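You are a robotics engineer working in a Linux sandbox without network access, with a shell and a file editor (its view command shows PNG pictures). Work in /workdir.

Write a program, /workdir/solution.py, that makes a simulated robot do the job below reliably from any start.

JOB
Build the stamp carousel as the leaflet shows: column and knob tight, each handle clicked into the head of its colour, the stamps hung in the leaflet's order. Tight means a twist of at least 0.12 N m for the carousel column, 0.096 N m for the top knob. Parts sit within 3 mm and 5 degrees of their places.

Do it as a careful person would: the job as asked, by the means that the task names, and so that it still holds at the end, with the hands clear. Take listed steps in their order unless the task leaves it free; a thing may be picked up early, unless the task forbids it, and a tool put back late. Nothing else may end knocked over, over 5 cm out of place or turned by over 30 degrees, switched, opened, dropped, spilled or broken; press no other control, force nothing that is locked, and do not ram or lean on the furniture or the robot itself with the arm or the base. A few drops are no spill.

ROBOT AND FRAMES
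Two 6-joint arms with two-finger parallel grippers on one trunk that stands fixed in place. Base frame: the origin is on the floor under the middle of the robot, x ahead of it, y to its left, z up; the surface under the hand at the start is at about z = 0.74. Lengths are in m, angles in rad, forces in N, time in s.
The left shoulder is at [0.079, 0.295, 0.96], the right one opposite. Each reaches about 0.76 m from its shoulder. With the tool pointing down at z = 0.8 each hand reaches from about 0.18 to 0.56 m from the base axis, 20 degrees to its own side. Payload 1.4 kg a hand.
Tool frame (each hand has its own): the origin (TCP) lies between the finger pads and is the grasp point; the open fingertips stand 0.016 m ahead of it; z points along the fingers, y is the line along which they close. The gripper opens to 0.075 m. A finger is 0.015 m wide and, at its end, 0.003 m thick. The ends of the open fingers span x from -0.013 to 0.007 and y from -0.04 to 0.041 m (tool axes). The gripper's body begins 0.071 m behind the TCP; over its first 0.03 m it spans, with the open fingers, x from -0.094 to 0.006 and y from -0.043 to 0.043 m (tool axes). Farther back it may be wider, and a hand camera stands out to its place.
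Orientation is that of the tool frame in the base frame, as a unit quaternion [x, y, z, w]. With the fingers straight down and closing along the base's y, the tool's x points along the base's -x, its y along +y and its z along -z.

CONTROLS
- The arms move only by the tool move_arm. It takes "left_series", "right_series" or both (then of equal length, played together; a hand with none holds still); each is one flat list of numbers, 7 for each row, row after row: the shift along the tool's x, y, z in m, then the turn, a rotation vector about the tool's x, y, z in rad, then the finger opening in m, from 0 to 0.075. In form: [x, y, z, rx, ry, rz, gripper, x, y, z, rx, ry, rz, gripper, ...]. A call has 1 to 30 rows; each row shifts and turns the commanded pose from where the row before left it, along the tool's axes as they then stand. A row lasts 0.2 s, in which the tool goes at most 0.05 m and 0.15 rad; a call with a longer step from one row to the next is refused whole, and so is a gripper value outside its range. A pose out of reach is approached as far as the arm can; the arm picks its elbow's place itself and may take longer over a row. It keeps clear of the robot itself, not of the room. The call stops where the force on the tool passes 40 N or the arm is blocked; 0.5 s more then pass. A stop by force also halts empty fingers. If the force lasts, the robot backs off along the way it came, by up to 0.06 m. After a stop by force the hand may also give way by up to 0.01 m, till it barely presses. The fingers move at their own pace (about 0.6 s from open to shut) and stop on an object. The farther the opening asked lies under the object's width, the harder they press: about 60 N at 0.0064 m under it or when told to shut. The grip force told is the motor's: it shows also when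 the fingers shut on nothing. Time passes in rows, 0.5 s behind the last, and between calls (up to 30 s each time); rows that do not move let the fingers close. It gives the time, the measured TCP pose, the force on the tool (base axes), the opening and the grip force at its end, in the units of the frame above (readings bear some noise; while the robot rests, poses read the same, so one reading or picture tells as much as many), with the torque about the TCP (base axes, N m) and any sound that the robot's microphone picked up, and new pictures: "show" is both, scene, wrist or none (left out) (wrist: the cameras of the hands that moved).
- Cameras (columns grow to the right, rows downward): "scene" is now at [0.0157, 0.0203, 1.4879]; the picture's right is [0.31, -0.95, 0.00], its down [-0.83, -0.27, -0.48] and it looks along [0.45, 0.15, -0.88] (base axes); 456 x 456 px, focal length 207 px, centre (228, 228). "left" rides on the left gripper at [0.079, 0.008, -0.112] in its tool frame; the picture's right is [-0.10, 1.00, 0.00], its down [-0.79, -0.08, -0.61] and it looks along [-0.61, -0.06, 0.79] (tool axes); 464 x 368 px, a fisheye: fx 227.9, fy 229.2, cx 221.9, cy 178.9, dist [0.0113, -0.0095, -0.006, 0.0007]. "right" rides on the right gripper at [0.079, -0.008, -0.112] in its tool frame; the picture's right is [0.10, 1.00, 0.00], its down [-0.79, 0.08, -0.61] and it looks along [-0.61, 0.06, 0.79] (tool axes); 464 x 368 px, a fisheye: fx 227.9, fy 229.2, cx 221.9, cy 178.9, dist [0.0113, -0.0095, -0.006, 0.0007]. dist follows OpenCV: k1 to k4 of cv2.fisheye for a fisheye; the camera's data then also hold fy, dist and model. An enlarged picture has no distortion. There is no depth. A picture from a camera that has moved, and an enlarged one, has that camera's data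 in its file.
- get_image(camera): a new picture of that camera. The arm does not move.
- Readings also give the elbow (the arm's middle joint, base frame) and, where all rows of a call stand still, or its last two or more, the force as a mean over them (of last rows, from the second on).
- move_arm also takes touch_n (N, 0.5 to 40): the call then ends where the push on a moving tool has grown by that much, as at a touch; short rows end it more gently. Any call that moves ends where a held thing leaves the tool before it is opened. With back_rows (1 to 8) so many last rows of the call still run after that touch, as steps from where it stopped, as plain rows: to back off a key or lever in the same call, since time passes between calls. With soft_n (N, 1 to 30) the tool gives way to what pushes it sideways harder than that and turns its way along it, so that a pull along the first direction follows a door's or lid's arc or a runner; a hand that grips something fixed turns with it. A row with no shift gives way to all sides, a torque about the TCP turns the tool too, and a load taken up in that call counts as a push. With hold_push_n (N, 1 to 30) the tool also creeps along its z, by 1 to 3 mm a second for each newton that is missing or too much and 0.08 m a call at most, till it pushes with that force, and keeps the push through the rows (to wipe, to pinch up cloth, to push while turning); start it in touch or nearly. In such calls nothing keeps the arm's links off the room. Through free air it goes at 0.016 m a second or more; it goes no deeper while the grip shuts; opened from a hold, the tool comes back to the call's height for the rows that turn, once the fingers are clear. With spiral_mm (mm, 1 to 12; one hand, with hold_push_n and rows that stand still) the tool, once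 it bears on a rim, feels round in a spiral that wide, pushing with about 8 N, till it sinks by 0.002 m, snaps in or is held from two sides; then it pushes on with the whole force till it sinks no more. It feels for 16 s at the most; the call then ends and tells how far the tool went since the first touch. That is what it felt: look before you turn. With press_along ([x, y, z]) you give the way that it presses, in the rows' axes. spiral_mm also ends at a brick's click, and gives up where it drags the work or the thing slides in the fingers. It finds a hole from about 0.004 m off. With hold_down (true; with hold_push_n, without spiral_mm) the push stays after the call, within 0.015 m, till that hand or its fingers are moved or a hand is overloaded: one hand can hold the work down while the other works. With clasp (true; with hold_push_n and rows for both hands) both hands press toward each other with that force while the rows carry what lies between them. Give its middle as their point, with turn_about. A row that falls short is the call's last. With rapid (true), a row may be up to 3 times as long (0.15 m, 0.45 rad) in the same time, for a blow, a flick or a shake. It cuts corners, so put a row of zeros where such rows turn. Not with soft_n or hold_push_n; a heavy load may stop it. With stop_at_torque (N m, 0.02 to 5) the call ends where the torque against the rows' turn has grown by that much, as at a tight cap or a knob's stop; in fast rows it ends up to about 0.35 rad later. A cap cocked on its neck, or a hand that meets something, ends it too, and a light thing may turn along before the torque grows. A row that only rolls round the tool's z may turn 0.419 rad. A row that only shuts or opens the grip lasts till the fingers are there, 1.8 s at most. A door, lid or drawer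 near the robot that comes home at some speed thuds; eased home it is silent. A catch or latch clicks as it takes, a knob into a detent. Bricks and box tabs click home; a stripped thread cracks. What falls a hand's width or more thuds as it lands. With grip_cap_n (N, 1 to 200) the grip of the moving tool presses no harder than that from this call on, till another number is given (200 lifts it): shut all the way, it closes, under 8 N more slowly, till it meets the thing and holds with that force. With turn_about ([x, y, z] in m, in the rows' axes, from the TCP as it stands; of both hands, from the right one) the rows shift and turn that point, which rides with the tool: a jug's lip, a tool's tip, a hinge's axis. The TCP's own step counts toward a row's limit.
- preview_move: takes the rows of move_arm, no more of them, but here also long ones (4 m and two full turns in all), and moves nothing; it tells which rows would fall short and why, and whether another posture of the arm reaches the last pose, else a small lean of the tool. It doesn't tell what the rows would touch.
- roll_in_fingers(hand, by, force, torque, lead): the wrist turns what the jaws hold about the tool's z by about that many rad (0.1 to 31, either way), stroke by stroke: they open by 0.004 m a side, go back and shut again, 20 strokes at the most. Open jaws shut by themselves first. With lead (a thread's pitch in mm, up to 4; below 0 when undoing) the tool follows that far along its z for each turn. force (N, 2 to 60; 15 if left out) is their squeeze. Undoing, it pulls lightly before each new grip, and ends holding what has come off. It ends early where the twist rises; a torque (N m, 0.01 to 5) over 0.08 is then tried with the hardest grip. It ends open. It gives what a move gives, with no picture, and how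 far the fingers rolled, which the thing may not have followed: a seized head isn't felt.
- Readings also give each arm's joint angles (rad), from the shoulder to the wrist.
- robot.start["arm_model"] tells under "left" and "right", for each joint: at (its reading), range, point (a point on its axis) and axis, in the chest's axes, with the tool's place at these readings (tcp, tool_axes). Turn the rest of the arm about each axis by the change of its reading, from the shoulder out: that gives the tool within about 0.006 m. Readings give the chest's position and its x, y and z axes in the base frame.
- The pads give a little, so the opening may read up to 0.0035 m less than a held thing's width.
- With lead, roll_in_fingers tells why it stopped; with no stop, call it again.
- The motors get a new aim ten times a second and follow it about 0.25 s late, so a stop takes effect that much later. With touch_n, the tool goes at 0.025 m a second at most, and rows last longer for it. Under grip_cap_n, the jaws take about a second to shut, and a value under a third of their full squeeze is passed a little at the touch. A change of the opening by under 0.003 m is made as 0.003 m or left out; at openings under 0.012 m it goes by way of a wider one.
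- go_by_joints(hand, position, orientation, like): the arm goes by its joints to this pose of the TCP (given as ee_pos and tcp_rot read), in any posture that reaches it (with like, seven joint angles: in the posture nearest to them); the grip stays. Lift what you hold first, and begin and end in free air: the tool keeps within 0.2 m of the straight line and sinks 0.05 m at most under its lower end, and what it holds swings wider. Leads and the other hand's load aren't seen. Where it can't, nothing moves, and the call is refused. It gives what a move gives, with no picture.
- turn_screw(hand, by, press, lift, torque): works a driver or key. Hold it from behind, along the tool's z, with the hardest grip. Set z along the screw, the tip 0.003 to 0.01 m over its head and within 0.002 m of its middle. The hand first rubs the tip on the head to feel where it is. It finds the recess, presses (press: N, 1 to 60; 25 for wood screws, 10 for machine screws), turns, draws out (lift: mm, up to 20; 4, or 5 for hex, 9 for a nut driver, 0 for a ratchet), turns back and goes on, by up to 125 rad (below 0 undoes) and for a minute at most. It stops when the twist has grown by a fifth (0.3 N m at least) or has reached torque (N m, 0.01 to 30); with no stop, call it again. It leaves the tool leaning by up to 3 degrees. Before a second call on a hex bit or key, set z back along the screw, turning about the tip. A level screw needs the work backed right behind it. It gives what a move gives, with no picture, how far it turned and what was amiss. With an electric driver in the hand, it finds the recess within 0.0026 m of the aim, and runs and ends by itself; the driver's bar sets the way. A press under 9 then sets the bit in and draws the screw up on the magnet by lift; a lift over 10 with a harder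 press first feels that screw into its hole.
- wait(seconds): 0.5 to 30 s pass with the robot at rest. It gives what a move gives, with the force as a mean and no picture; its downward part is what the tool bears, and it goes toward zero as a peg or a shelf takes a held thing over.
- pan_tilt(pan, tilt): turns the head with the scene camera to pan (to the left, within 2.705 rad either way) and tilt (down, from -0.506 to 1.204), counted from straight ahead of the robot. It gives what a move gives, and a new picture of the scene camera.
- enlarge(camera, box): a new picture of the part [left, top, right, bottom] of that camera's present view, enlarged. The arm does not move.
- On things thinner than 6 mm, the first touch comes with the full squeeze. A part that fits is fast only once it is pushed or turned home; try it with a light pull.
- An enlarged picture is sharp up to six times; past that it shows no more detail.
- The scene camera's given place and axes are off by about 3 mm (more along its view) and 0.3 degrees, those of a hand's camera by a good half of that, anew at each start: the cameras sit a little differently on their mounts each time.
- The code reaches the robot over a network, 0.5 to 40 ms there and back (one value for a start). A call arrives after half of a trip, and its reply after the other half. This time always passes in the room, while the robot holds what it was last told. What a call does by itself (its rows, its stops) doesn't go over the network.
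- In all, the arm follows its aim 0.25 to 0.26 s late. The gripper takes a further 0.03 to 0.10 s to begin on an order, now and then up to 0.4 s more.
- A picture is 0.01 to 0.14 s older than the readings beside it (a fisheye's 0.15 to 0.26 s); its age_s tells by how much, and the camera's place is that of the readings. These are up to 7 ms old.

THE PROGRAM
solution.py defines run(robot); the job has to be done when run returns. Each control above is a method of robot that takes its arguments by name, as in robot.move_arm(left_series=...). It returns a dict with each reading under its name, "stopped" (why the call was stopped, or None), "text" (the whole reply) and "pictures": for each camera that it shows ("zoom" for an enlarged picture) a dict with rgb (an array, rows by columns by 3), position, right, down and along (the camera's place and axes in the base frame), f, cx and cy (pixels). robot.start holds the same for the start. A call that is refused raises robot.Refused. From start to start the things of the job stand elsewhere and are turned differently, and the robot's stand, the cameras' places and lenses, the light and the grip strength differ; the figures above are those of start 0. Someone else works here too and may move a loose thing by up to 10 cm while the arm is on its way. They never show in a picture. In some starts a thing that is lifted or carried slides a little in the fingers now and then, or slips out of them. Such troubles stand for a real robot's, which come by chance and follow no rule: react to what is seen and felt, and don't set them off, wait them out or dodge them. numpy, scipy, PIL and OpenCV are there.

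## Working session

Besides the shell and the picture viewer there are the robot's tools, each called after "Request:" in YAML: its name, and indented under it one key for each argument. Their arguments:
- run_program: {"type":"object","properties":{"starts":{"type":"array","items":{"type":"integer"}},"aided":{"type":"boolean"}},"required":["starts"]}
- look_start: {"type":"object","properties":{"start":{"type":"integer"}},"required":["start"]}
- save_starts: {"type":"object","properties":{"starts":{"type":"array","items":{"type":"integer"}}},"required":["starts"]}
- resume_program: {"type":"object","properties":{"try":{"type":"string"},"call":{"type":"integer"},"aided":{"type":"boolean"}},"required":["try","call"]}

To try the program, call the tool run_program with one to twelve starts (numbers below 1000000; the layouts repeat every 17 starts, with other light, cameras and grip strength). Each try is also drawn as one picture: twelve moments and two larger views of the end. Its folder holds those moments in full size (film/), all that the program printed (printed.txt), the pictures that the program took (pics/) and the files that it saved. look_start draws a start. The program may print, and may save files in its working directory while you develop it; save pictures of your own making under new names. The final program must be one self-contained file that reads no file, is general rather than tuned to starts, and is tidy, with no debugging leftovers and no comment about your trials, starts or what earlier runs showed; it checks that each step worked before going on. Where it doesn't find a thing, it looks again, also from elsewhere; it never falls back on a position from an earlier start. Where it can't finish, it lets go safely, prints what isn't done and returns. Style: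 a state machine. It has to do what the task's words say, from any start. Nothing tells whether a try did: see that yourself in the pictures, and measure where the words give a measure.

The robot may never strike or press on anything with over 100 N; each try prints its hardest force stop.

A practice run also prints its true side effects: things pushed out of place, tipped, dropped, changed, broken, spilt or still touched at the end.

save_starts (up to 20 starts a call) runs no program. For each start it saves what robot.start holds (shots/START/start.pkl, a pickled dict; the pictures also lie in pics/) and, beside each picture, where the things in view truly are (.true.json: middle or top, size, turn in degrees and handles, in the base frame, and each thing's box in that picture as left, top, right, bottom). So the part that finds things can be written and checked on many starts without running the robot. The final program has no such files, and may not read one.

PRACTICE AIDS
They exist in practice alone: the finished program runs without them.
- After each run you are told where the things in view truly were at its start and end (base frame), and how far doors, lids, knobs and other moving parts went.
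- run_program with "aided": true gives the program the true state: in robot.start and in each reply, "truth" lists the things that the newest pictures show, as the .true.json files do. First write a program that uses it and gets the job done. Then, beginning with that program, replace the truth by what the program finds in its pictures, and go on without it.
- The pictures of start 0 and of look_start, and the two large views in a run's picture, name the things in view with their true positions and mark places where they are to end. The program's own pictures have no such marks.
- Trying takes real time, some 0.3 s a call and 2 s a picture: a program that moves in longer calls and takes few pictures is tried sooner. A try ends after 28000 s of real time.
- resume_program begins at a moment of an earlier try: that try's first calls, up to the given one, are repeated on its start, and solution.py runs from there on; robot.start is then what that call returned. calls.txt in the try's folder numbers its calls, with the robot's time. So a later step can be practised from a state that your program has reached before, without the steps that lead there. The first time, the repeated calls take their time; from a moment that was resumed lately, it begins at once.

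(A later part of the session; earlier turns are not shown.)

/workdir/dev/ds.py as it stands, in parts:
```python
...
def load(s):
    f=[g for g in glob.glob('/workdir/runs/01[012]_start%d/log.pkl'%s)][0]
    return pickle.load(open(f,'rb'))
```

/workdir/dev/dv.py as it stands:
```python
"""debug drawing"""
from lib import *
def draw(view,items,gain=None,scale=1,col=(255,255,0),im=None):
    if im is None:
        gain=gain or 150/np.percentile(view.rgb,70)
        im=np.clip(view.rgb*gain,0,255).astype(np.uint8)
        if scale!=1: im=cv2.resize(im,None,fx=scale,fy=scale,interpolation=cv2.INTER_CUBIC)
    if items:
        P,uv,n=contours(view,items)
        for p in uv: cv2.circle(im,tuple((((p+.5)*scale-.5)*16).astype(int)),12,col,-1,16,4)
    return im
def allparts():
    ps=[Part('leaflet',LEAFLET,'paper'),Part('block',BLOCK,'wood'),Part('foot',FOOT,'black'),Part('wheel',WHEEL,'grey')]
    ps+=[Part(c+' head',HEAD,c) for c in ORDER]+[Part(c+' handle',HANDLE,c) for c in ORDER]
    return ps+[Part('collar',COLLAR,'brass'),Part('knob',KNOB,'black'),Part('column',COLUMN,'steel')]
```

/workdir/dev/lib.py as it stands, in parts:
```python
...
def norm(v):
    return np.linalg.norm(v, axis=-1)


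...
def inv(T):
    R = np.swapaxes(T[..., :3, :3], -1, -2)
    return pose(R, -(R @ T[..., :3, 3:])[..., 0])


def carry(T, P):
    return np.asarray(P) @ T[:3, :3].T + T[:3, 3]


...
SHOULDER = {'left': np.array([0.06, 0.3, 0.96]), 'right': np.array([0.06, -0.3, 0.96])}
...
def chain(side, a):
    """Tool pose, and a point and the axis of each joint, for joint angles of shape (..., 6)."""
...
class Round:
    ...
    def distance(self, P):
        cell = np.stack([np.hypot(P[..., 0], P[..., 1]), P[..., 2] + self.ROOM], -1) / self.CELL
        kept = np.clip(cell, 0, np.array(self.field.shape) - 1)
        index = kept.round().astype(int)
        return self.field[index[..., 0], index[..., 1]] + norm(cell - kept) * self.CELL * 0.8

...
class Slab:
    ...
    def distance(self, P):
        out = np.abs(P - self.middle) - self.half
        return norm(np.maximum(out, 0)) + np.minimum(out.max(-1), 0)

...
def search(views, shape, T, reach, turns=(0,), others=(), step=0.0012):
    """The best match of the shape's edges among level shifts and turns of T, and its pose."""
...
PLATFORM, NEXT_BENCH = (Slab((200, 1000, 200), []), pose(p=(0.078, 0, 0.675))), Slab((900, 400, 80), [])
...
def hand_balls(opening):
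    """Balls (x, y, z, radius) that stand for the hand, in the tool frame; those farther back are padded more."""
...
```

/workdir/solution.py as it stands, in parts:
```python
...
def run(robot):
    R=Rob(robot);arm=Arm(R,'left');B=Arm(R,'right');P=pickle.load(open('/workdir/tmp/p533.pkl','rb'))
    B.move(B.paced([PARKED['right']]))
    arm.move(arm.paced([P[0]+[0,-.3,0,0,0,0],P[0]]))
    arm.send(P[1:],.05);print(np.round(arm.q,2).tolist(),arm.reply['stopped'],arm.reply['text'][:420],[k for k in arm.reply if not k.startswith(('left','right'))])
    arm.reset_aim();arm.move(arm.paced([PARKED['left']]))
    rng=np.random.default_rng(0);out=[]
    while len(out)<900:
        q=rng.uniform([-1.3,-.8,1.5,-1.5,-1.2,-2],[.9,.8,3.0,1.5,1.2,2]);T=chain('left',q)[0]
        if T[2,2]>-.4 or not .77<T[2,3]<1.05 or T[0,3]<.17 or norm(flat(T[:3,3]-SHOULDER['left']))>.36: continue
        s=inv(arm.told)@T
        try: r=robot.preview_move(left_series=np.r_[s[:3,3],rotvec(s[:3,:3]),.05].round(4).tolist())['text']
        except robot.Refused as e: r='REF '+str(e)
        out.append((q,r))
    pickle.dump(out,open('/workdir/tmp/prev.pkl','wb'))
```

```bash
cd /workdir/dev; cat src/20_vision.py src/25_finding.py
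```

```text
# ---------------------------------------------------------------- seeing

GAMMA = 1.5


class View:
    """A picture with its camera; T is the camera's pose (x right, y down, z along)."""

    CONTRAST = np.float32([[0.58, 1.1, 0.6], [0.58, -1.1, 0.6], [0.58, 0, -1.2]]) / GAMMA

    def __init__(self, picture, T=None):
        self.rgb = picture['rgb']
        axes = np.column_stack([picture['right'], picture['down'], picture['along']])
        self.told = pose(Rot.from_matrix(axes).as_matrix(), picture['position'])
        self.T = self.told if T is None else T
        self.f = np.array([picture['f'], picture.get('fy', picture['f'])])
        self.c = np.array([picture['cx'], picture['cy']]) - 0.5
        self.dist = picture['dist'] if picture.get('model') == 'fisheye' else None
        self.size = np.array(self.rgb.shape[1::-1])
        self.light = cv2.GaussianBlur((self.rgb.astype(np.float32) + 25) ** GAMMA, (0, 0), 0.8)
        self.blind = np.zeros(self.rgb.shape[:2], bool)

    def project(self, P):
        d = (np.asarray(P) - self.T[:3, 3]) @ self.T[:3, :3]
        if self.dist is None:
            return self.c + self.f * d[..., :2] / np.maximum(d[..., 2:], 1e-4)
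        r = np.linalg.norm(d[..., :2], axis=-1, keepdims=True) + 1e-12
        t = np.arctan2(r, d[..., 2:])
        return self.c + self.f * d[..., :2] / r * t * np.polyval([*self.dist[::-1], 1], np.minimum(t, 1.5) ** 2)

    def ray(self, uv):
        m = (np.asarray(uv, float) - self.c) / self.f
        if self.dist is None:
            d = np.concatenate([m, np.ones_like(m[..., :1])], -1)
        else:
            t = r = np.linalg.norm(m, axis=-1, keepdims=True) + 1e-12
            for _ in range(5):
                t = r / np.polyval([*self.dist[::-1], 1], t * t)
            d = np.concatenate([m / r * np.sin(t), np.cos(t)], -1)
        return d / np.linalg.norm(d, axis=-1, keepdims=True) @ self.T[:3, :3].T

    def at_height(self, uv, z):
        d = self.ray(uv)
        return self.T[:3, 3] + d * ((z - self.T[2, 3]) / d[..., 2:])

    def shows(self, uv, border=2):
        ok = np.all((uv >= border) & (uv < self.size - 1 - border), axis=-1)
        ij = np.clip(np.nan_to_num(uv), 0, self.size - 1).round().astype(int)
        return ok & ~self.blind[ij[..., 1], ij[..., 0]]

    def cover(self, blocks, T):
        """The pixels that convex blocks cover, as a window of the picture and a mask in it."""
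        if self.dist is not None:
            blocks = [np.concatenate([(b[:, None] * t + b * (1 - t)).reshape(-1, 3) for t in (0.5, 0.25)])
                      if len(b) == 8 else b for b in blocks]
        corners = [np.clip(self.project(carry(T, block)), -3000, 3000) for block in blocks]
        low = np.clip(np.vstack(corners).min(0) - 8, 0, self.size - 1).astype(int)
        high = np.clip(np.vstack(corners).max(0) + 9, low + 1, self.size).astype(int)
        mask = np.zeros((high - low)[::-1], np.uint8)
        for uv in corners:
            cv2.fillConvexPoly(mask, cv2.convexHull((16 * (uv - low)).astype(np.int32)), 1, shift=4)
        return np.s_[low[1]:high[1], low[0]:high[0]], mask

    def mask(self, blocks, T, rim=2):
        window, mask = self.cover(blocks, T)
        self.blind[window] |= grown(mask, rim)

    def mask_hand(self, tool, opening):
        self.mask(hand_blocks(opening), tool, int(1.5 + 0.008 * self.f[0]))
        if self.dist is not None:
            self.blind[int(self.c[1] + 0.45 * self.f[1]):] = True

    def sample(self, uv):
        uv = uv.astype(np.float32)
        return cv2.remap(self.light, uv[..., 0], uv[..., 1], cv2.INTER_LINEAR, borderMode=cv2.BORDER_REPLICATE)

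    @cached_property
    def slopes(self):
        """For twelve directions, how much of an edge runs across each, and how much the light rises along it."""
        tones = np.log(self.light) @ self.CONTRAST
        gx, gy = cv2.Sobel(tones, -1, 1, 0) / 8, cv2.Sobel(tones, -1, 0, 1) / 8
        xx, xy, yy = (gx * gx).sum(2), (gx * gy).sum(2), (gy * gy).sum(2)
        angle, size = 0.5 * np.arctan2(2 * xy, xx - yy), np.sqrt(xx + yy)
        size = np.maximum(size - cv2.GaussianBlur(size, (0, 0), 1.5), 0)
        size = size / (size + 0.006) * ~self.blind
        maps = []
        for way in np.arange(12, dtype=np.float32) * np.pi / 12:
            edge = size * np.cos(2 * (angle - way)).clip(-0.5, 1) ** 3
            rise = edge.clip(0) * np.sign(gx[..., 0] * np.cos(way) + gy[..., 0] * np.sin(way))
            maps.append([cv2.GaussianBlur(layer, (0, 0), 1.1) for layer in (edge, rise)])
        return np.array(maps)

    def matches(self, uv, normal, low, high):
        """How well edge points match at every second shift from low to high."""
        total = np.zeros(((high - low) // 2 + 1)[::-1], np.float32)
        for corner, way in zip(uv.round().astype(int) + low, ways(normal) % 12):
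            skip = np.maximum(0, (1 - corner) // 2)
            u, v = corner + 2 * skip
            target = total[skip[1]:, skip[0]:]
            edge = self.slopes[way, 0, v:v + 2 * target.shape[0]:2, u:u + 2 * target.shape[1]:2]
            target[:edge.shape[0], :edge.shape[1]] += edge
        return total / max(len(uv), 1)

    def match(self, shape, T, shifts, others=()):
        """How well the shape's edges match at each shift in space.

        The shiny column is known best by its steps and by the shade along its sides."""
        P, uv, normal = contour(self, shape, T, others, 3.0)
        u, v = np.clip(self.project(P + shifts[:, None]).round().astype(int), 0, self.size - 1).transpose(2, 0, 1)
        way = ways(normal)
        edge = self.slopes[way % 12, 0, v, u]
        if shape is not COLUMN:
            return edge.sum(1) / max(len(P), 20)
        step = np.abs(normal @ unit(np.subtract(*self.project(carry(T, [0.1 * UP, 0 * UP]))))) > 0.5
        side = edge + np.where(way < 12, -0.35, 0.35) * self.slopes[way % 12, 1, v, u]
        return (2 * edge[:, step].sum(1) / max(step.sum(), 20) + side[:, ~step].sum(1) / max((~step).sum(), 20)) / 3

    def agreement(self, shape, T, others=()):
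        """The share of the shape's edge points at which the picture has an edge that runs the same way."""
        _, uv, normal = contour(self, shape, T, others, 3.0)
        if not len(uv):
            return 0.0
        offset, strength = find_edges(self, uv, normal, 2)
        at, aside = uv + offset[:, None] * normal, np.c_[normal[:, 1], -normal[:, 0]]
        cross = norm(np.diff(np.log(self.sample(np.stack([at - aside, at + aside], 1))), axis=1) @ self.CONTRAST)[:, 0] / 2
        good = np.clip((strength - 2 * cross) / 0.012, 0, 1) * np.exp(-0.5 * (offset / 1.2) ** 2)
        return good.sum() / max(len(uv), 12)


def ways(normal):
    return np.round(np.arctan2(normal[:, 1], normal[:, 0]) / np.pi * 12).astype(int) % 24


def grown(mask, by):
    return cv2.dilate(mask.astype(np.uint8), cv2.getStructuringElement(cv2.MORPH_ELLIPSE, (2 * by + 1,) * 2)) > 0


def peaks(values, apart, count):
    """The pixels of the highest values that lie apart, with these values."""
    values, found = values.copy(), []
    for _ in range(count):
        _, best, _, at = cv2.minMaxLoc(values)
        found.append((np.array(at), best))
        cv2.circle(values, at, apart, -1, -1)
    return found


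def contour(view, shape, T, others=(), spacing=4.0):
    """The shape's visible edge points in space, their pixels and their normals in the picture."""
    eye = carry(inv(T), view.T[:3, 3])
    P, D = shape.edges(eye, spacing * norm(eye) / view.f[0])
    P, D = carry(T, P), D @ T[:3, :3].T
    keep = view.shows(view.project(P))
    for other, To in others:
        if To is not T and keep.any():
            back = inv(To)
            keep[keep] = ~other.hides(carry(back, P[keep]), carry(back, view.T[:3, 3]), 0.0005)
    P, uv = P[keep], view.project(P[keep])
    along = unit(view.project(P + 1e-4 * D[keep]) - uv)
    return P, uv, np.c_[along[:, 1], -along[:, 0]]


def contours(view, items, others=(), spacing=4.0):
    found = [contour(view, shape, T, [*others, *items], spacing) for shape, T in items]
    return [np.concatenate(x) for x in zip(*found)]


def search(views, shape, T, reach, turns=(0,), others=(), step=0.0012):
    """The best match of the shape's edges among level shifts and turns of T, and its pose."""
    span = np.arange(-int(reach / step), int(reach / step) + 1) * step
    shifts = np.stack(np.meshgrid(span, span, [0]), -1).reshape(-1, 3)
    found = []
    for turn in turns if np.sin(slant(T)) > 0.1 or type(shape) is not Round else (0,):
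        tried = turned(T, UP * turn, carry(T, shape.bulb))
        match = np.mean([view.match(shape, tried, shifts, others) for view in views], 0)
        found.append((match.max(), shifted(tried, shifts[match.argmax()])))
    return max(found, key=lambda entry: entry[0])


def find_edges(view, uv, normal, reach):
    """How far along its normal each point lies from the best edge, and that edge's strength."""
    s = np.arange(-reach - 2, reach + 2.01, 0.5)
    line = uv[:, None] + s[None, :, None] * normal[:, None]
    aside = np.c_[normal[:, 1], -normal[:, 0]][:, None]
    light = sum(view.sample(line + k * aside) for k in (-1.2, 0, 1.2))
    tones = light / light.mean(1, keepdims=True) @ view.CONTRAST
    slope = np.linalg.norm(tones[:, 4:] - tones[:, :-4], axis=2) / 2
    s = s[2:-2]
    slope *= view.shows(line[:, 2:-2], 1)
    mid = slope[:, 1:-1]
    peak = (mid >= slope[:, :-2]) & (mid > slope[:, 2:])
    merit = peak * np.sqrt(mid) * np.exp(-0.5 * (s[1:-1] / (0.8 * reach)) ** 2)
    k, rows = merit.argmax(1) + 1, np.arange(len(uv))
    a, b, c = slope[rows, k - 1], slope[rows, k], slope[rows, k + 1]
    return s[k] + 0.25 * np.clip((c - a) / np.maximum(2 * b - a - c, 1e-9), -1, 1), b * (merit.max(1) > 0)


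def edge_rows(view, P, uv, normal, about, reach):
    """Weighted least-squares rows that tie a twist of the points to the edges found."""
    offset, strength = find_edges(view, uv, normal, reach)
    g = np.stack([np.einsum('ij,ij->i', view.project(P + 1e-5 * e) - uv, normal) / 1e-5 for e in np.eye(3)], 1)
    return np.c_[g, np.cross(P - about, g)], offset, np.clip((strength - 0.008) / 0.04, 0, 1)


def solve_robust(J, offset, weight, info, pull, scale):
    x = np.zeros(J.shape[1])
    for k in range(5):
        w = weight / (1 + ((offset - J @ x) / (scale * (2.5, 1.5, 1, 1, 1)[k])) ** 2) ** 2 / (3 * scale) ** 2
        H = J.T @ (w[:, None] * J)
        x = np.linalg.solve(H + info, J.T @ (w * offset) + info @ pull)
    return x, H


def fit(views, items, about, sigma, others=(), reaches=(8, 5, 3, 2), frame=np.eye(3), M=np.eye(4)):
    """The rigid motion, with spread sigma about a point, that lays the items' edges on the pictures', sought from M on.

    Also gives the share of edge points that were found, and how firmly they fix the motion."""
    B = np.kron(np.eye(2), frame)
    info = B @ np.diag(1 / np.square(sigma)) @ B.T
    support, H = 0.0, np.zeros((6, 6))
    for reach in reaches:
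        centre = carry(M, about)
        seen = [(view, contours(view, [(shape, M @ T) for shape, T in items], others)) for view in views]
        rows = [edge_rows(view, *edges, centre, reach) for view, edges in seen if len(edges[0])]
        if not rows:
            return M, 0.0, H
        J, offset, weight = (np.concatenate(x) for x in zip(*rows))
        x, H = solve_robust(J, offset, weight, info, -np.r_[centre - about, rotvec(M[:3, :3])], max(0.6, reach / 4))
        M = moved(M, x, centre)
        support = np.sum((weight > 0.15) & (np.abs(offset - J @ x) < 1.2)) / max(len(J), 12)
    return M, support, H


def locate(view, items, others, reach):
    """How well and how firmly the things in a picture fix its camera's pose, and that pose.

    The given pose may be off by reach pixels; by a few only if that is 0."""
    def turn_to(roll):
        view.T = given @ pose(rot(UP * roll))
        _, uv, normal = contours(view, items, others)
        near = np.array([reach, reach])
        spot, match = peaks(view.matches(uv, normal, -near, near), 1, 1)[0]
        if not len(uv):
            return 0.0, given
        return match, turned(view.T, swing(view.ray(uv.mean(0) + 2 * spot - near), view.ray(uv.mean(0))), view.T[:3, 3])

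    given, found = view.T, []
    starts = best_first([turn_to(roll) for roll in np.linspace(-0.003, 0.003, 1 + reach // 10 * 2) * reach])[:3] if reach else [(1, given)]
    view.T, sigma = given, np.repeat([0.002, 0.008], 3) * (1 + reach / 7)
    for _, start in starts:
        M, support, H = fit([view], items, given[:3, 3], sigma, others, (12, 10, 8, 5, 3, 2, 2) if reach > 12 else (6, 4, 3, 2, 2),
                            M=given @ inv(start))
        found.append((support, 9 * H, inv(M) @ given))
    return best_first(found)[0]
# ---------------------------------------------------------------- finding the parts

ORDER = ('red', 'orange', 'yellow', 'green', 'blue', 'purple')
SMALL = 0.045

# The ranges of hue, saturation and brightness, all against the grey of the table.
PAINT = {'red': (-14, 9, 0.35, 1, 0, 9), 'orange': (10, 26, 0.48, 1, 0, 9), 'yellow': (36, 62, 0.45, 1, 0, 9),
         'green': (105, 165, 0.28, 1, 0, 9), 'blue': (205, 230, 0.42, 1, 0, 9), 'purple': (240, 290, 0.26, 1, 0, 9),
         'brass': (33, 56, 0.4, 1, 0, 9), 'wood': (23, 38, 0.22, 0.53, 0, 9), 'black': (-60, 300, 0, 0.35, 0, 0.55),
         'grey': (-60, 300, 0, 0.35, 0, 0.82), 'steel': (-60, 300, 0, 0.3, 0.5, 9), 'paper': (-60, 300, 0, 1, 0, 9)}


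class Part:
    """A thing on the table: its pose (None while unknown), and whether it belongs to the carousel yet."""

    def __init__(self, name, shape, colour, T=None):
        self.name, self.shape, self.colour = name, shape, colour
        self.T, self.built, self.misses = T, shape is FOOT, []

    @property
    def item(self):
        return self.shape, self.T

    @property
    def place(self):
        return carry(self.T, self.shape.bulb)

    def trust(self, T):
        """Less than 1 for a pose at which the hand's camera has looked for the part in vain."""
        return 0.7 ** sum(apart(self.shape, T, missed) < 0.005 for missed in self.misses)


def apart(shape, A, B):
    """How far a part is in one pose from where it is in another."""
    return norm(carry(A, shape.ends) - carry(B, shape.ends)).max()


def painted(hsv, colour):
    h0, h1, s0, s1, v0, v1 = PAINT[colour]
    hue, saturation, value = (hsv[..., 0] + 60) % 360 - 60, hsv[..., 1], hsv[..., 2]
    return (h0 <= hue) & (hue <= h1) & (s0 <= saturation) & (saturation <= s1) & (v0 <= value) & (value <= v1)


class Plan(View):
    """Pictures from one place joined into one that looks straight down."""

    PIXEL, NEAR, FAR = 0.001, np.array([0.1, -0.52]), np.array([0.98, 0.64])

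    def __init__(self, views):
        eye = views[0].T[:3, 3]
        height, width = ((self.FAR - self.NEAR) / self.PIXEL).round().astype(int)
        cy, cx = (self.FAR - eye[:2]) / self.PIXEL
        picture = dict(right=(0, -1, 0), down=(-1, 0, 0), along=(0, 0, -1), position=eye, cx=cx, cy=cy,
                       f=(eye[2] - TABLE - 0.012) / self.PIXEL, rgb=np.zeros((8, 8, 3)))
        super().__init__(picture)
        P = self.at_height(np.stack(np.meshgrid(np.arange(0, width, 4), np.arange(0, height, 4)), -1) + 1.5, TABLE)
        total = np.zeros((height, width, 4), np.float32)
        for view in views:
            uv = cv2.resize(view.project(P).clip(-999, 999).astype(np.float32), (width, height))
            inside = np.pad(~view.blind[1:-1, 1:-1], 1).astype(np.uint8)
            share = (cv2.distanceTransform(inside, cv2.DIST_L1, 3) * (view.f[0] / views[0].f[0]) ** 3)[..., None]
            total += cv2.remap(np.dstack([view.rgb * share, share]).astype(np.float32), uv, None, cv2.INTER_LINEAR)
        super().__init__({**picture, 'rgb': total[..., :3] / (total[..., 3:] + 1e-6)})
        self.blind = grown(total[..., 3] < 0.5, 3)
        self.taken = self.blind.copy()

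    @cached_property
    def hsv(self):
        """Hue, saturation and brightness against the bare table nearby."""
        (u0, v0), (u1, v1) = self.project([(0.58, 0.35, TABLE), (0.3, -0.25, TABLE)]).astype(int)
        grey = np.median(self.rgb[v0:v1, u0:u1][~self.blind[v0:v1, u0:u1]][::7], 0)
        hsv = cv2.cvtColor(cv2.GaussianBlur((self.rgb / grey).astype(np.float32), (0, 0), 1), cv2.COLOR_RGB2HSV)
        saturation, value, level = hsv[::8, ::8, 1], hsv[::8, ::8, 2], 1.0
        for _ in range(4):
            bare = np.exp(-(np.log(value / level + 1e-6) / 0.2) ** 2 - (saturation / 0.12) ** 2) * ~self.blind[::8, ::8]
            level = (cv2.GaussianBlur(bare * value, (0, 0), 7) + 1e-3) / (cv2.GaussianBlur(bare, (0, 0), 7) + 1e-3)
        hsv[..., 2] /= cv2.resize(level, tuple(self.size))
        return hsv

    def claim(self, shape, T):
        window, mask = self.cover(shape.blocks(), T)
        self.taken[window] |= grown(mask, 1) & (shape is not BLOCK)
        self.slopes[(..., *window)] *= 1 - 0.8 * grown(mask, 2)

    def put(self, shape, T, uv):
        """T shifted level till the shape's bulb shows at a pixel."""
        bulb = carry(T, shape.bulb)
        return shifted(T, self.at_height(uv, bulb[2]) - bulb)

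    def filling(self, mask, shape, T):
        """How much of the shape's cover the mask fills, and how much of the mask spills round it."""
        window, cover = self.cover(shape.blocks(), T)
        area = max(cover.sum(), 1)
        return (mask[window] & cover).sum() / area, (mask[window] & grown(cover, 4) & (cover == 0)).sum() / area

    def by_colour(self, shape, poses, mask):
        """Likely poses of a small part, from the blobs of its colour."""
        _, labels, stats, _ = cv2.connectedComponentsWithStats(grown(~grown(~mask, 5), 5).astype(np.uint8))
        blobs = (labels > 0) & (stats[:, cv2.CC_STAT_AREA] < 5000)[labels]
        depth = cv2.GaussianBlur(cv2.distanceTransform(blobs.astype(np.uint8), cv2.DIST_L2, 5), (0, 0), 2)
        spots = [uv for uv, size in peaks(depth, 20, 20) if size > 0.45 * shape.radius / self.PIXEL]
        tried = [self.put(shape, T, uv) for uv in spots for T in poses]
        found = [search([self], shape, T, 0.008, step=0.002) for T in tried if self.filling(mask, shape, T)[0] > 0.45]
        return [((match + np.subtract(*self.filling(mask, shape, T)) / 2) * usual(shape, T), T) for match, T in found]

    def by_edges(self, shape, poses, mask, others):
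        """Likely poses of a large part, from edges that match its own on all its sides."""
        inner = np.pad(mask[60:-60, 80:-80], [(60, 60), (80, 80)])
        found, share = [], cv2.blur(inner.astype(np.float32), (31, 31))[::2, ::2] ** 2
        if shape is COLUMN:
            spots = self.project([T[:3, 3] for other, T in others if other is not LEAFLET]).astype(np.int32)
            away = cv2.distanceTransform(cv2.fillConvexPoly(np.ones_like(mask, np.uint8), cv2.convexHull(spots), 0), cv2.DIST_L2, 3)
            share /= 1 + (away[::2, ::2] * self.PIXEL / 0.12) ** 4
        for T in poses:
            _, uv, normal = contour(self, shape, T, spacing=5)
            at = self.project(carry(T, shape.bulb)).round().astype(int)
            long, wide = np.linalg.svd(uv - uv.mean(0), full_matrices=False)[2]
            side = np.where(np.abs(normal @ long) > 0.6, 0, np.sign((uv - uv.mean(0)) @ wide))
            match = np.prod([self.matches(uv[side == k], normal[side == k], -at, self.size - 1 - at).clip(0.01)
                             for k in (-1, 0, 1)], 0) ** (1 / 3) * share
            found += [(merit, self.put(shape, T, 2 * spot)) for spot, merit in peaks(match, 12, 3)]
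        return found

    def paint_of(self, part):
        mask = painted(self.hsv, part.colour) & ~self.taken
        if part.shape.size < SMALL and part.colour != 'black':
            mask = ~grown(~grown(mask, 6), 6) & ~self.taken
        return mask

    def judge(self, shape, T, others, mask):
        """How well (0 to 1) the picture bears out a pose near T, and that pose."""
        small = shape.size < SMALL
        match, T = search([self], shape, T, 0.004 if small else 0.013, np.linspace(-0.06, 0.06, 7) * (1 + small), others)
        if shape is not COLUMN:
            sigma = [0.01, 0.01, 1e-5, 1e-4, 1e-4, 0.2]
            T = fit([self], [(shape, T)], carry(T, shape.bulb), sigma, others, (3, 2, 2))[0] @ T
            match = (self.agreement(shape, T, others) + 2 * match) / 4
        fill, spill = self.filling(mask, shape, T)
        return 2 * match * min(1, (fill - small * spill) / 0.8), T

    def stacked(self, shape, T, others):
        """T, raised along the line of sight where it would lie inside one of the large parts."""
        large = [item for item in others if item[0] in (BLOCK, WHEEL, FOOT) and item[1][2, 3] < TABLE + 0.01]
        for up in np.arange(0, 0.03, 0.002) if large and shape in (HEAD, HANDLE, STAMP, KNOB, COLLAR) else ():
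            sight = self.T[:3, 3] - carry(T, shape.bulb)
            raised = shifted(T, sight * up / sight[2])
            if min(other.distance(carry(inv(To) @ raised, shape.skin)).min() for other, To in large) > (-0.001 if up else -0.005):
                return raised
        return T

    def find(self, part, others, likely=()):
        """Of the poses at rest and the likely ones, the one that the picture bears out best, after its merit."""
        shape, mask = part.shape, self.paint_of(part)
        if shape.size < SMALL:
            found = self.by_colour(shape, rests(shape), mask)
        else:
            found = self.by_edges(shape, rests(shape), mask, others)
        poses = [self.stacked(shape, T, others) for _, T in best_first(found)[:24 if shape is COLUMN else 6]]
        found = [self.judge(shape, T, others, mask) for T in poses]
        found = [(merit * usual(shape, T), T) for merit, T in found]
        found += [self.judge(shape, T, others, mask) for T in likely if self.filling(mask, shape, T)[0] > 0.45]
        return best_first([(0.0, None)] + [(merit * part.trust(T), T) for merit, T in found])[0]

    def shows_bulb(self, part, T):
        """Whether the part's colour shows where its bulb would be."""
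        u, v = self.project(carry(T, part.shape.bulb)).round().astype(int)
        return painted(self.hsv[v - 9:v + 10, u - 9:u + 10], part.colour).sum() > 120

    def hidden(self, part, others):
        """The share of the part's edges that is out of sight."""
        return 1 - len(contour(self, *part.item, others)[0]) / max(len(contour(self, *part.item)[0]), 1)


def usual(shape, T):
    """Less than 1 for a way of resting that the part seldom has."""
    odd = shape in (HEAD, KNOB, COLLAR) and slant(T) > 0.3 or shape is COLUMN and slant(T) < 0.3
    return 0.8 if odd or isinstance(shape, Round) and shape.lowest(T) > TABLE + 0.001 else 1.0


def rests(shape):
    """The ways that a part may be at rest, each somewhere in the middle of the table."""
    middle = np.array([0.45, 0.1, 0])
    if shape is LEAFLET:
        lean = pose(rot([0, LEAFLET_LEAN - np.pi / 2, 0]), TABLE * UP) @ pose(p=[shape.half[0], 0, 0])
        return [pose(rot(UP * yaw), (x, 0.2, 0)) @ lean for yaw in np.linspace(-0.15, 0.15, 7) for x in (0.58, 0.65)]
    if shape is BLOCK or shape is WHEEL:
        yaws = np.linspace(-0.4, 0.4, 17) if shape is BLOCK else np.arange(12) * np.pi / 36
        return [pose(rot(UP * yaw), middle + TABLE * UP) for yaw in yaws]
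    count = {COLUMN: 72, KNOB: 12, COLLAR: 8}.get(shape, 30)
    poses = [shape.resting(tilt, yaw) for tilt in shape.tilts
             for yaw in np.arange(count if np.sin(tilt) > 0.1 else 1) * 2 * np.pi / count]
    return [shifted(T, middle) for T in poses]
```

```bash
cd /workdir/dev; cat dbg.py summ.py ed.py build.py fake.py
```

```text
"""experiment harness: call counting, checkpoints at every state, tracing, overlays"""
from lib import *
import lib,pickle,time,os,io,sys,hashlib,traceback,json,re
from dv import draw
np.set_printoptions(precision=1,suppress=True,linewidth=190)
SH={n:getattr(lib,n) for n in dir(lib) if n.isupper() and isinstance(getattr(lib,n),(Round,Slab))}
T0=time.time()
LOGF=[None]
def log(*a):
    if LOGF[0] is None: LOGF[0]=open('log.txt','w')
    print(*a,file=LOGF[0],flush=True)
SEEN=set()
class Rob:
    def __init__(s,r,n=0): s.r,s.n,s.start,s.Refused=r,n,r.start,r.Refused;s.truth=r.start.get('truth');s.clock=r.start.get('clock',0);s.last=r.start
    def __getattr__(s,k):
        def f(**kw):
            s.n+=1;rep=getattr(s.r,k)(**kw);s.clock=rep.get('clock',s.clock);s.last=rep
            if rep.get('truth'): s.truth=rep['truth']
            if rep.get('pictures') and os.path.isdir('pics'):
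                new=set(os.listdir('pics'))-SEEN;SEEN.update(new);open('pics.txt','a').write('%d %s\n'%(s.n,' '.join(sorted(x for x in new if x.endswith('png')))))
            if rep.get('heard'): log('  [%d] heard: %s'%(s.n,rep['heard']))
            if rep.get('stopped'): log('  [%d] STOPPED: %s'%(s.n,rep['stopped']))
            return rep
        return f
def key(rep): return hashlib.md5(repr([rep.get(k) for k in ('clock','left_ee_pos','right_ee_pos','left_wrist_force','right_wrist_force')]).encode()).hexdigest()[:12]
class Pk(pickle.Pickler):
    def persistent_id(s,o):
        if isinstance(o,Rob): return 'robot'
        if isinstance(o,(Round,Slab)):
            for n,v in SH.items():
                if v is o: return n
def save(H):
    os.makedirs('ck',exist_ok=True)
    keep=[A.reply for A in H.arms]
    for A in H.arms: A.reply={**{k:v for k,v in A.reply.items() if k!='truth'},'pictures':{}}
    p='ck/%d.pkl'%H.robot.n
    if not os.path.exists(p):
        with open(p,'wb') as f: Pk(f).dump((H.robot.n,H))
    for A,r in zip(H.arms,keep): A.reply=r
def ck(run,n,robot=None):
    R=Rob(robot,n) if robot else None
    class U(pickle.Unpickler):
        def persistent_load(s,k): return R if k=='robot' else SH[k]
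    return U(open('/workdir/runs/%s/ck/%d.pkl'%(run,n),'rb')).load()[1]
def snap(H,view,tag,items=None):
    if not SNAP[0]: return
    c=time.process_time()
    im=draw(view,H.others() if items is None else items,scale=1.5 if view.size[0]<600 else 1)
    cv2.putText(im,'%d %s'%(H.robot.n,tag),(5,22),0,.7,(0,255,0),2)
    k=0
    while os.path.exists('v/%04d_%d.jpg'%(H.robot.n,k)): k+=1
    os.makedirs('v',exist_ok=True);cv2.imwrite('v/%04d_%d.jpg'%(H.robot.n,k),im[...,::-1],[1,88])
def mm(v): return np.asarray(v)*1000
def diff(A,B,about=(0,0,0)): return np.r_[carry(A,about)-carry(B,about),rotvec(A[:3,:3]@B[:3,:3].T)]*1000
SNAP=[1];VERB=[1]
def wrap(C,name):
    def deco(f):
        f0=getattr(C,name)
        setattr(C,name,lambda *a,**k:f(f0,*a,**k))
    return deco
def trace():
    @wrap(Eyes,'sight')
    def _(f,self,part,views,*a,**k):
        T=part.T;r=f(self,part,views,*a,**k);log('  [%d] sight %s %.2f'%(self.robot.n,part.name,r),diff(part.T,T,part.shape.bulb)[[0,1,2,5]])
        if not isinstance(views[-1],Plan): snap(self,views[-1],'sight %s %.2f'%(part.name,r))
        return r
    @wrap(Eyes,'check_hold')
    def _(f,self,views,*a,**k):
        h=self.hold
        try: r=f(self,views,*a,**k)
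        except Setback: snap(self,views[-1],'hold FAIL');raise
        log('  [%d] hold %.2f'%(self.robot.n,r),diff(self.hold,h,self.grasp.height*UP));snap(self,views[-1],'hold %.2f'%r)
        return r
    @wrap(lib,'locate')
    def _(f,view,*a):
        r=f(view,*a);log('  [%d] locate(%d) %.2f'%(CUR[0].robot.n,a[-1],r[0]),diff(r[2],view.T,(0,0,.15)));return r
    @wrap(Eyes,'seek')
    def _(f,self,plan,parts):
        parts=list(parts);old={p:p.T for p in parts};f(self,plan,parts)
        if len(parts)<19:
            for p in parts: log('  [%d] sought %s:'%(self.robot.n,p.name),None if p.T is None else (mm(p.place),'tilt %.0f'%np.degrees(slant(p.T)),None if old[p] is None else 'moved %.1f'%mm(apart(p.shape,p.T,old[p]))))
        snap(self,plan,'plan')
    @wrap(Eyes,'confirm')
    def _(f,self,plan):
        old={p:p.T for p in self.room.parts.values()};r=f(self,plan)
        for p,T in old.items():
            if T is not None and p.T is not None and not p.built and apart(p.shape,p.T,T)>.001: log('  [%d] confirm moved %s'%(self.robot.n,p.name),diff(p.T,T,p.shape.bulb)[[0,1,2,5]])
        return r
    @wrap(Eyes,'follow_carousel')
    def _(f,self,plan):
        f(self,plan);w=self.room['wheel']
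        if self.room.hung(): log('  [%d] wheel tilt %.0f stamps'%(self.robot.n,mm(slant(w.T))),*[mm(carry(inv(hanging(w,self.first_slot+ORDER.index(p.colour))),p.T[:3,3])) for p in self.room.hung()])
    @wrap(Hands,'lower')
    def _(f,self,base,height,*a,**k):
        r=f(self,base,height,*a,**k);P=self.arm.T@self.hold
        log('  [%d] lower %.1f %s ->'%(self.robot.n,height*1e3,a),mm(P[:3,3]-base.T[:3,3]),mm(P[:2,2]));return r
    @wrap(Hands,'twist')
    def _(f,self,base,to,*a,**k):
        r=f(self,base,to,*a,**k);P=self.arm.T@self.hold
        log('  [%d] twist %.2f -> %.2f Nm'%(self.robot.n,to,r),mm(P[:3,3]-base.T[:3,3]),'open %.1f'%mm(self.arm.opening));return r
    @wrap(Hands,'take')
    def _(f,self,part,g,h=None):
        log('  [%d] take %s %s grip %d lean %.0f merit %.2f at'%(self.robot.n,part.name,g.arm.side,g.grip,np.degrees(g.lean),self.room.rate(g,part,part.T).max()),mm(part.place))
        try: f(self,part,g,h)
        finally: log('  [%d] took: opening %.1f (width %.1f)'%(self.robot.n,mm(g.arm.opening),mm(g.width)))
    @wrap(Hands,'put')
    def _(f,self,goal,*a,**k):
        log('  [%d] put %s at'%(self.robot.n,self.held.name),mm(carry(goal,self.held.shape.bulb)));f(self,goal,*a,**k)
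    @wrap(Arm,'settle')
    def _(f,self,T,about,*a,**k):
        n=self.robot.n;r=f(self,T,about,*a,**k);log('  [%d] settle(%d)'%(self.robot.n,self.robot.n-n),diff(self.T,T,about));return r
    @wrap(Arm,'follow')
    def _(f,self,path,*a,**k):
        r=f(self,path,*a,**k)
        open('moves.txt','a').write('%d %s %.1f rows %d a %s short %s pull %s %s\n'%(self.robot.n,self.side[0],self.robot.clock,len(path),np.round(self.a,2).tolist(),mm(r[0]),mm(self.aim-self.q),k.get('force','')));return r
    @wrap(Job,'step')
    def _(f,self):
        CUR[0]=self
        if self.state is not State.CHOOSE:
            log('== [%d] %s %s  robot %.0f s, real %.0f s'%(self.robot.n,self.state.name,self.undone()[:1],self.robot.clock,time.time()-T0))
        save(self)
        if self.state is State.CHOOSE and self.robot.truth: open('truth.jsonl','a').write(json.dumps([self.robot.n,self.robot.truth],default=lambda o:o.tolist())+'\n')
        if STOP[0] and STOP[0](self): raise Stop()
        return f(self)
    def pr(*a): log('!! [%d]'%CUR[0].robot.n,*a);print('[%d]'%CUR[0].robot.n,*a)
    lib.print=pr
class Stop(Exception): pass
CUR=[None];STOP=[None]
def drive(robot,stop=None,prepare=None,at=None):
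    trace();STOP[0]=stop
    J=ck(*at,robot) if at else Job(Rob(robot))
    log('started',time.strftime('%H:%M:%S'))
    CUR[0]=J
    if prepare: prepare(J)
    try: J.run()
    except Stop: print('stopped at',J.robot.n,J.state.name)
    except Exception: log(traceback.format_exc());print(traceback.format_exc()[-600:])
    print('calls %d robot %.0f s real %.0f s'%(J.robot.n,J.robot.clock,time.time()-T0));log('END real %.0f'%(time.time()-T0))
    return J
def pic(f):
    from PIL import Image
    j=json.load(open(f[:-4]+'.json'));j['rgb']=np.array(Image.open(f).convert('RGB'));return j
import sys,re,glob,numpy as np
for d in sorted(glob.glob('/workdir/runs/%s*'%sys.argv[1])):
    out=[];L=open(d+'/log.txt').read().splitlines();att=0
    for i,l in enumerate(L):
        s=re.sub(r' +',' ',l).strip().replace('[ ','[').replace('. ',' ').replace('-0 ','0 ');v=[float(x) for x in re.findall(r'-?\d+\.\d*',l)]
        if l.startswith('!!') or 'STOPPED' in l or 'Traceback' in l or 'Error' in l or 'sought' in l or 'confirm moved' in l and max(map(abs,v[:3]))>2.5 or 'heard' in l and 'snap' not in l: out.append(s[:100])
        elif 'locate' in l and not ('locate' in L[i+1] and L[i+1].split()[0]==l.split()[0]) and not l.startswith('  [%s'%'x') and int(re.findall(r'\d+',l)[0])>45 and (v[0]<.62 or np.linalg.norm(v[1:4])>3): out.append(s)
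        elif ' sight ' in l and (v[0]<.62 or np.linalg.norm(v[1:4])>2.5): out.append(s)
        elif ' hold ' in l and (v[0]<.6 or np.linalg.norm(v[1:4])>2.5): out.append(s)
        elif 'settle' in l and np.linalg.norm(v[:2])>2.2: out.append(s)
        elif ' take ' in l and v[0]<-2: out.append(s)
        if re.search(r'lower (30.3|126.0|138.0|19.7) \(1.0',l):
            att+=1
            if v[4]<v[0]+2:
                if att>2: out.append('%s entered at attempt %d'%(' '.join(s.split()[:3]),att))
                att=0
    tl=[re.sub(r' +',' ',l) for l in L if 'wheel tilt' in l]
    print('#',d.split('/')[-1],'\n  '+'\n  '.join(out[:int(sys.argv[2]) if len(sys.argv)>2 else 30]),'\n ',tl[-1] if tl else '')
def path(f): return '/workdir/dev/src/'+f.split('/')[-1]
def sub(f,a,b):
    s=open(path(f)).read();assert s.count(a)==1,(f,s.count(a),a);open(path(f),'w').write(s.replace(a,b))
def between(f,a,b,new):
    s=open(path(f)).read();assert s.count(a)==1,(f,s.count(a),a);i=s.index(a);j=s.index(b,i+1) if b else len(s)
    open(path(f),'w').write(s[:i]+new+s[j:])
import glob,sys
s=''.join(open(f).read().rstrip('\n')+'\n\n\n' for f in sorted(glob.glob('/workdir/dev/src/*.py'))).rstrip('\n')+'\n'
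open('/workdir/dev/lib.py','w').write(s)
if len(sys.argv)>1: open('/workdir/solution.py','w').write(s)
"""offline kinematic run of the job: perfect execution, no pictures"""
from lib import *
import lib,pickle,sys,time
from dv import *
np.set_printoptions(precision=2,suppress=True,linewidth=200)
class Ref(Exception): pass
class FR:
    Refused=Ref
    def __init__(s,st): s.start=st
    def go_by_joints(s,**k): raise Ref()
class FA(Arm):
    def follow(self,path,grip=None,force=(0,0,0),dwell=2,**o):
        path=np.array(path);assert not np.isnan(path).any()
        self._a=path[-1];self.grip=self.grip if grip is None else grip;self.opening=self.grip or self.opening
        if force[2]<-10: self.clicked=True
        return np.zeros(6),np.zeros(6)
    a=property(lambda s:s._a)
    def set_grip(self,o,**k): self.grip=o;self.opening=o or self.job.grasp.width-.0015
    def settle(self,*a,**k): return True
class FJ(Job):
    def __init__(s,k):
        st=pickle.load(open('/workdir/shots/%d/start.pkl'%k,'rb'));lib.Arm=FA;super().__init__(FR(st));s.k=k;s.log=[];s.worst=0
        C=pickle.load(open('/workdir/tmp/cal_%d.pkl'%k,'rb'))
        for A in s.arms:
            A._a=PARKED[A.side];A.job=s;x=Calibration.USUAL.copy();o=C[A.side][1];x[:6]=o[:6];x[12:18]=o[12:18];A.cal.use(x);A.cal.sightings=[1]
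        for n,T in pickle.load(open('/workdir/tmp/map_%d.pkl'%k,'rb')): s.room[n].T=T
    def survey(s):
        s.use(None)
        if DRAW: frames.append(picture(s))
    def look(s,*a): s.others()
    def enlarged(s,*a): pass
    def sight(s,*a): return 1
    def check_hold(s,*a): return 1
    def screw(s,base,*a):
        s.twist(base,1.85);s.twist(base,-1.85)
    def take(s,part,g,h=None):
        m=s.room.rate(g,part,part.T).max();s.log.append('%s[%s%d %d %.1f'%(short(part.name),g.arm.side[0].upper(),g.grip,round(np.degrees(g.lean)),m));s.worst=min(s.worst,m);super().take(part,g,h)
    def spun(s,goal,way=RISE):
        m=s.room.rate(s.grasp,s.held,goal,way).max();s.worst=min(s.worst,m)
        s.log[-1]+=' %.1f]%s'%(m,{'put':'>%.0f,%.0f'%tuple(goal[:2,3]*100),'enter':'IN','hang':'HANG'}[sys._getframe(1).f_code.co_name]);return super().spun(goal,way)
    def drag(s,part,g,h,site):
        d=norm(flat(site-part.place));super().drag(part,g,h,site);s.log[-1]+=']drag%.0f'%(d*100)
def short(n):
    w=n.split();return n if len(w)==1 else w[0][0]+{'head':'H','handle':'h','stamp':'S'}[w[1]]
COLS=dict(red=(220,0,0),orange=(255,130,0),yellow=(220,200,0),green=(0,160,0),blue=(0,80,255),purple=(150,0,200),brass=(150,120,0),wood=(200,170,120),black=(0,0,0),grey=(120,120,120),steel=(0,170,170),paper=(220,220,220))
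def picture(J):
    im=np.full((330,480,3),255,np.uint8);f=lambda P:np.stack([(0.6-P[...,1])*500,(0.8-P[...,0])*500],-1).astype(np.int32)
    for p in sorted([p for p in J.room.parts.values() if p.T is not None],key=lambda p:p.T[2,3]):
        for b in p.shape.blocks(): cv2.fillConvexPoly(im,cv2.convexHull(f(carry(p.T,b))),COLS[p.colour])
    if J.room.ground is not None: cv2.rectangle(im,*map(tuple,f(J.room.ground)),(0,0,0))
    if J.site is not None: cv2.circle(im,tuple(f(J.site)),40,(255,0,0))
    cv2.putText(im,'%d: %s'%(J.k,J.log[-1] if J.log else ''),(5,20),0,.6,(0,0,0),2);return im
DRAW=1;frames=[]
if __name__=='__main__':
    for k in map(int,sys.argv[1:]):
        t=time.time();J=FJ(k);J.MOST_SETBACKS=2;frames.clear();J.run()
        print('##',k,'%.0fs'%(time.time()-t),'site',J.site,'n',len(J.log),'worst %.1f'%J.worst,'\n  ',' '.join(J.log),flush=True)
        pickle.dump(frames,open('/workdir/tmp/fr_%d.pkl'%k,'wb'))
```

```bash
cd /workdir/dev; cat > t11.py <<'EOF'
from lib import *
import pickle,re,collections
np.set_printoptions(precision=3,suppress=True,linewidth=200)
D=pickle.load(open('/workdir/tmp/prev.pkl','rb'))
c=collections.Counter(re.sub(r'-?\d+\.?\d*','N',t)[:300] for q,t in D)
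for k,v in c.most_common(12): print(v,k)
for q,t in [d for d in D if 'body' in d[1]][:8]: print(q,chain('left',q)[0][:3,3],t[:400])
EOF
python3 t11.py
```

```text
733 every row is in reach
84 left hand would fall short: row N (row N: the arm would meet the robot's body; short by N m and N rad; no clear posture reaches the last pose from here; it does with the tool turned by [N, N, N] rad about the base axes)
36 left hand would fall short: row N (row N: the arm would meet the robot's body; short by N m and N rad; no clear posture reaches the last pose from here)
24 left hand would fall short: row N (row N: joint N at its end (N is at the shoulder); short by N m and N rad; another posture of the arm reaches the last pose)
17 left hand would fall short: row N (row N: the arm would meet the robot's body; short by N m and N rad; another posture of the arm reaches the last pose)
3 left hand would fall short: row N (row N: joint N at its end (N is at the shoulder); short by N m and N rad; no clear posture reaches the last pose from here)
3 left hand would fall short: row N (row N: joint N at its end (N is at the shoulder); short by N m and N rad; no clear posture reaches the last pose from here; it does with the tool turned by [N, N, N] rad about the base axes)
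[-1.115  0.532  2.681 -0.782  0.904 -1.766] [0.332 0.103 0.836] left hand would fall short: row 1 (row 1: the arm would meet the robot's body; short by 0.01 m and 0.087 rad; no clear posture reaches the last pose from here; it does with the tool turned by [0.105, 0.157, 0.192] rad about the base axes)
[ 0.71  -0.038  2.796  0.605 -0.495  1.071] [0.204 0.275 0.827] left hand would fall short: row 1 (row 1: the arm would meet the robot's body; short by 0.039 m and 0.209 rad; no clear posture reaches the last pose from here; it does with the tool turned by [0.279, 0.401, -0.175] rad about the base axes)
[ 0.029  0.024  2.749  0.457 -0.603  1.737] [0.225 0.175 0.831] left hand would fall short: row 1 (row 1: the arm would meet the robot's body; short by 0.015 m and 0.07 rad; no clear posture reaches the last pose from here; it does with the tool turned by [-0.227, 0.122, -0.07] rad about the base axes)
[-1.116 -0.283  2.891 -0.082  0.949 -0.161] [0.265 0.197 0.873] left hand would fall short: row 1 (row 1: the arm would meet the robot's body; short by 0.141 m and 0.89 rad; another posture of the arm reaches the last pose)
[-0.972 -0.66   2.606  1.081  0.937  0.04 ] [0.217 0.305 0.957] left hand would fall short: row 1 (row 1: the arm would meet the robot's body; short by 0.024 m and 0.262 rad; no clear posture reaches the last pose from here; it does with the tool turned by [-0.157, 0.209, -0.035] rad about the base axes)
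[ 0.363 -0.103  2.974 -0.214  0.809 -1.942] [0.198 0.512 0.869] left hand would fall short: row 1 (row 1: the arm would meet the robot's body; short by 0.005 m and 0.052 rad; no clear posture reaches the last pose from here; it does with the tool turned by [-0.052, 0.157, 0.192] rad about the base axes)
[-0.065  0.156  2.788 -0.1    0.792  0.096] [0.25  0.403 0.794] left hand would fall short: row 1 (row 1: the arm would meet the robot's body; short by 0.023 m and 0.087 rad; no clear posture reaches the last pose from here; it does with the tool turned by [-0.227, 0.14, 0.052] rad about the base axes)
[-0.408  0.591  2.157  1.149  0.181 -0.302] [0.191 0.29  0.834] left hand would fall short: row 1 (row 1: the arm would meet the robot's body; short by 0.012 m and 0.07 rad; no clear posture reaches the last pose from here; it does with the tool turned by [-0.262, 0.279, 0.367] rad about the base axes)
```

```bash
cd /workdir/dev; cat > t11.py <<'EOF'
from lib import *
import pickle,re,collections
from scipy.optimize import differential_evolution
np.set_printoptions(precision=3,suppress=True,linewidth=200)
D=[d for d in pickle.load(open('/workdir/tmp/prev.pkl','rb')) if 'joint' not in d[1]]
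q=np.array([d[0] for d in D]);bad=np.array(['body' in d[1] for d in D])
T,pts,_=chain('left',q);B=hand_balls(.05)
P=np.swapaxes(T[:,:3,:3]@B[:,:3].T+T[:,:3,3:],1,2);r=B[:,3]
def seg(P,a,b):
    a=a[:,None];w=b[:,None]-a;t=np.clip(((P-a)*w).sum(-1)/(w*w).sum(-1),0,1);return norm(P-a-t[...,None]*w)
plat=(PLATFORM[0].distance(carry(inv(PLATFORM[1]),P))-r).min(1)
S=np.tile(SHOULDER['left'],(len(q),1))
col=(seg(P,S-[0,0,.1],S+[0,0,.0])-r).min(1)
up=(seg(P,pts[:,1],pts[:,2])-r).min(1)
fo=(seg(P[:,(B[:,0]>.03)],pts[:,2],pts[:,3])-r[B[:,0]>.03]).min(1)
xmin=(P[...,0]-r).min(1)
F=np.c_[plat,col,up,fo,xmin,pts[:,3,0],pts[:,4,0]]
for k,n in enumerate('plat col up fo xmin wristx centrex'.split()):
    print(n,'bad',np.percentile(F[bad,k],[0,25,50,75,100]),'ok',np.percentile(F[~bad,k],[0,1,5,25,50]))
rest=bad&(plat>.02)
print(rest.sum())
for i in np.where(rest)[0]:
    print(q[i],T[i,:3,3],F[i],re.search(r'short by [^;]*',D[i][1])[0])
EOF
python3 t11.py
```

```text
plat bad [-0.087 -0.046 -0.031 -0.017  0.064] ok [-0.04  -0.025 -0.011  0.023  0.063]
col bad [-0.008  0.054  0.078  0.112  0.278] ok [0.048 0.066 0.085 0.127 0.167]
up bad [-0.002  0.052  0.082  0.109  0.228] ok [0.028 0.047 0.066 0.106 0.139]
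fo bad [0.062 0.107 0.122 0.133 0.149] ok [0.058 0.064 0.074 0.1   0.118]
xmin bad [0.014 0.074 0.104 0.128 0.162] ok [0.022 0.05  0.083 0.128 0.172]
wristx bad [0.091 0.146 0.179 0.211 0.35 ] ok [0.091 0.112 0.138 0.195 0.246]
centrex bad [0.095 0.159 0.187 0.216 0.304] ok [0.093 0.121 0.161 0.217 0.261]
11
[-0.972 -0.66   2.606  1.081  0.937  0.04 ] [0.217 0.305 0.957] [0.062 0.039 0.004 0.105 0.054 0.121 0.126] short by 0.024 m and 0.262 rad
[ 0.042 -0.668  2.455  1.024 -0.512  0.085] [0.201 0.221 0.954] [0.058 0.051 0.023 0.112 0.057 0.168 0.193] short by 0.034 m and 0.122 rad
[ 0.621 -0.501  2.573  0.934 -0.617 -0.043] [0.214 0.294 0.912] [ 0.029  0.02  -0.002  0.117  0.062  0.171  0.18 ] short by 0.047 m and 0.157 rad
[ 0.032 -0.794  2.746  0.655 -0.333 -0.098] [0.224 0.255 0.887] [ 0.038  0.007 -0.001  0.125  0.064  0.141  0.179] short by 0.088 m and 0.349 rad
[-0.97  -0.775  2.662  0.503  0.375 -0.21 ] [0.236 0.167 0.935] [0.058 0.051 0.034 0.12  0.086 0.109 0.138] short by 0.096 m and 0.593 rad
[-0.579 -0.33   2.33   1.462  0.796  0.864] [0.186 0.332 0.968] [0.064 0.066 0.032 0.123 0.051 0.212 0.193] short by 0.011 m and 0.07 rad
[-0.249 -0.125  2.728  0.191 -0.556  0.443] [0.225 0.151 0.836] [0.023 0.078 0.071 0.111 0.097 0.219 0.244] short by 0.098 m and 0.227 rad
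[ 0.583 -0.073  2.588  0.597 -0.744  0.204] [0.256 0.286 0.869] [0.024 0.054 0.039 0.112 0.114 0.221 0.223] short by 0.011 m and 0.052 rad
[-0.853 -0.487  2.72   0.051 -0.43   0.169] [0.178 0.049 0.912] [0.025 0.105 0.091 0.12  0.08  0.143 0.18 ] short by 0.196 m and 0.82 rad
[-0.586 -0.353  2.644  0.513  0.784  0.161] [0.269 0.296 0.891] [0.033 0.047 0.033 0.123 0.104 0.187 0.207] short by 0.053 m and 0.297 rad
[ 0.501 -0.775  2.678  0.724 -0.309  0.268] [0.232 0.324 0.905] [0.037 0.026 0.019 0.12  0.078 0.136 0.168] short by 0.042 m and 0.14 rad
```

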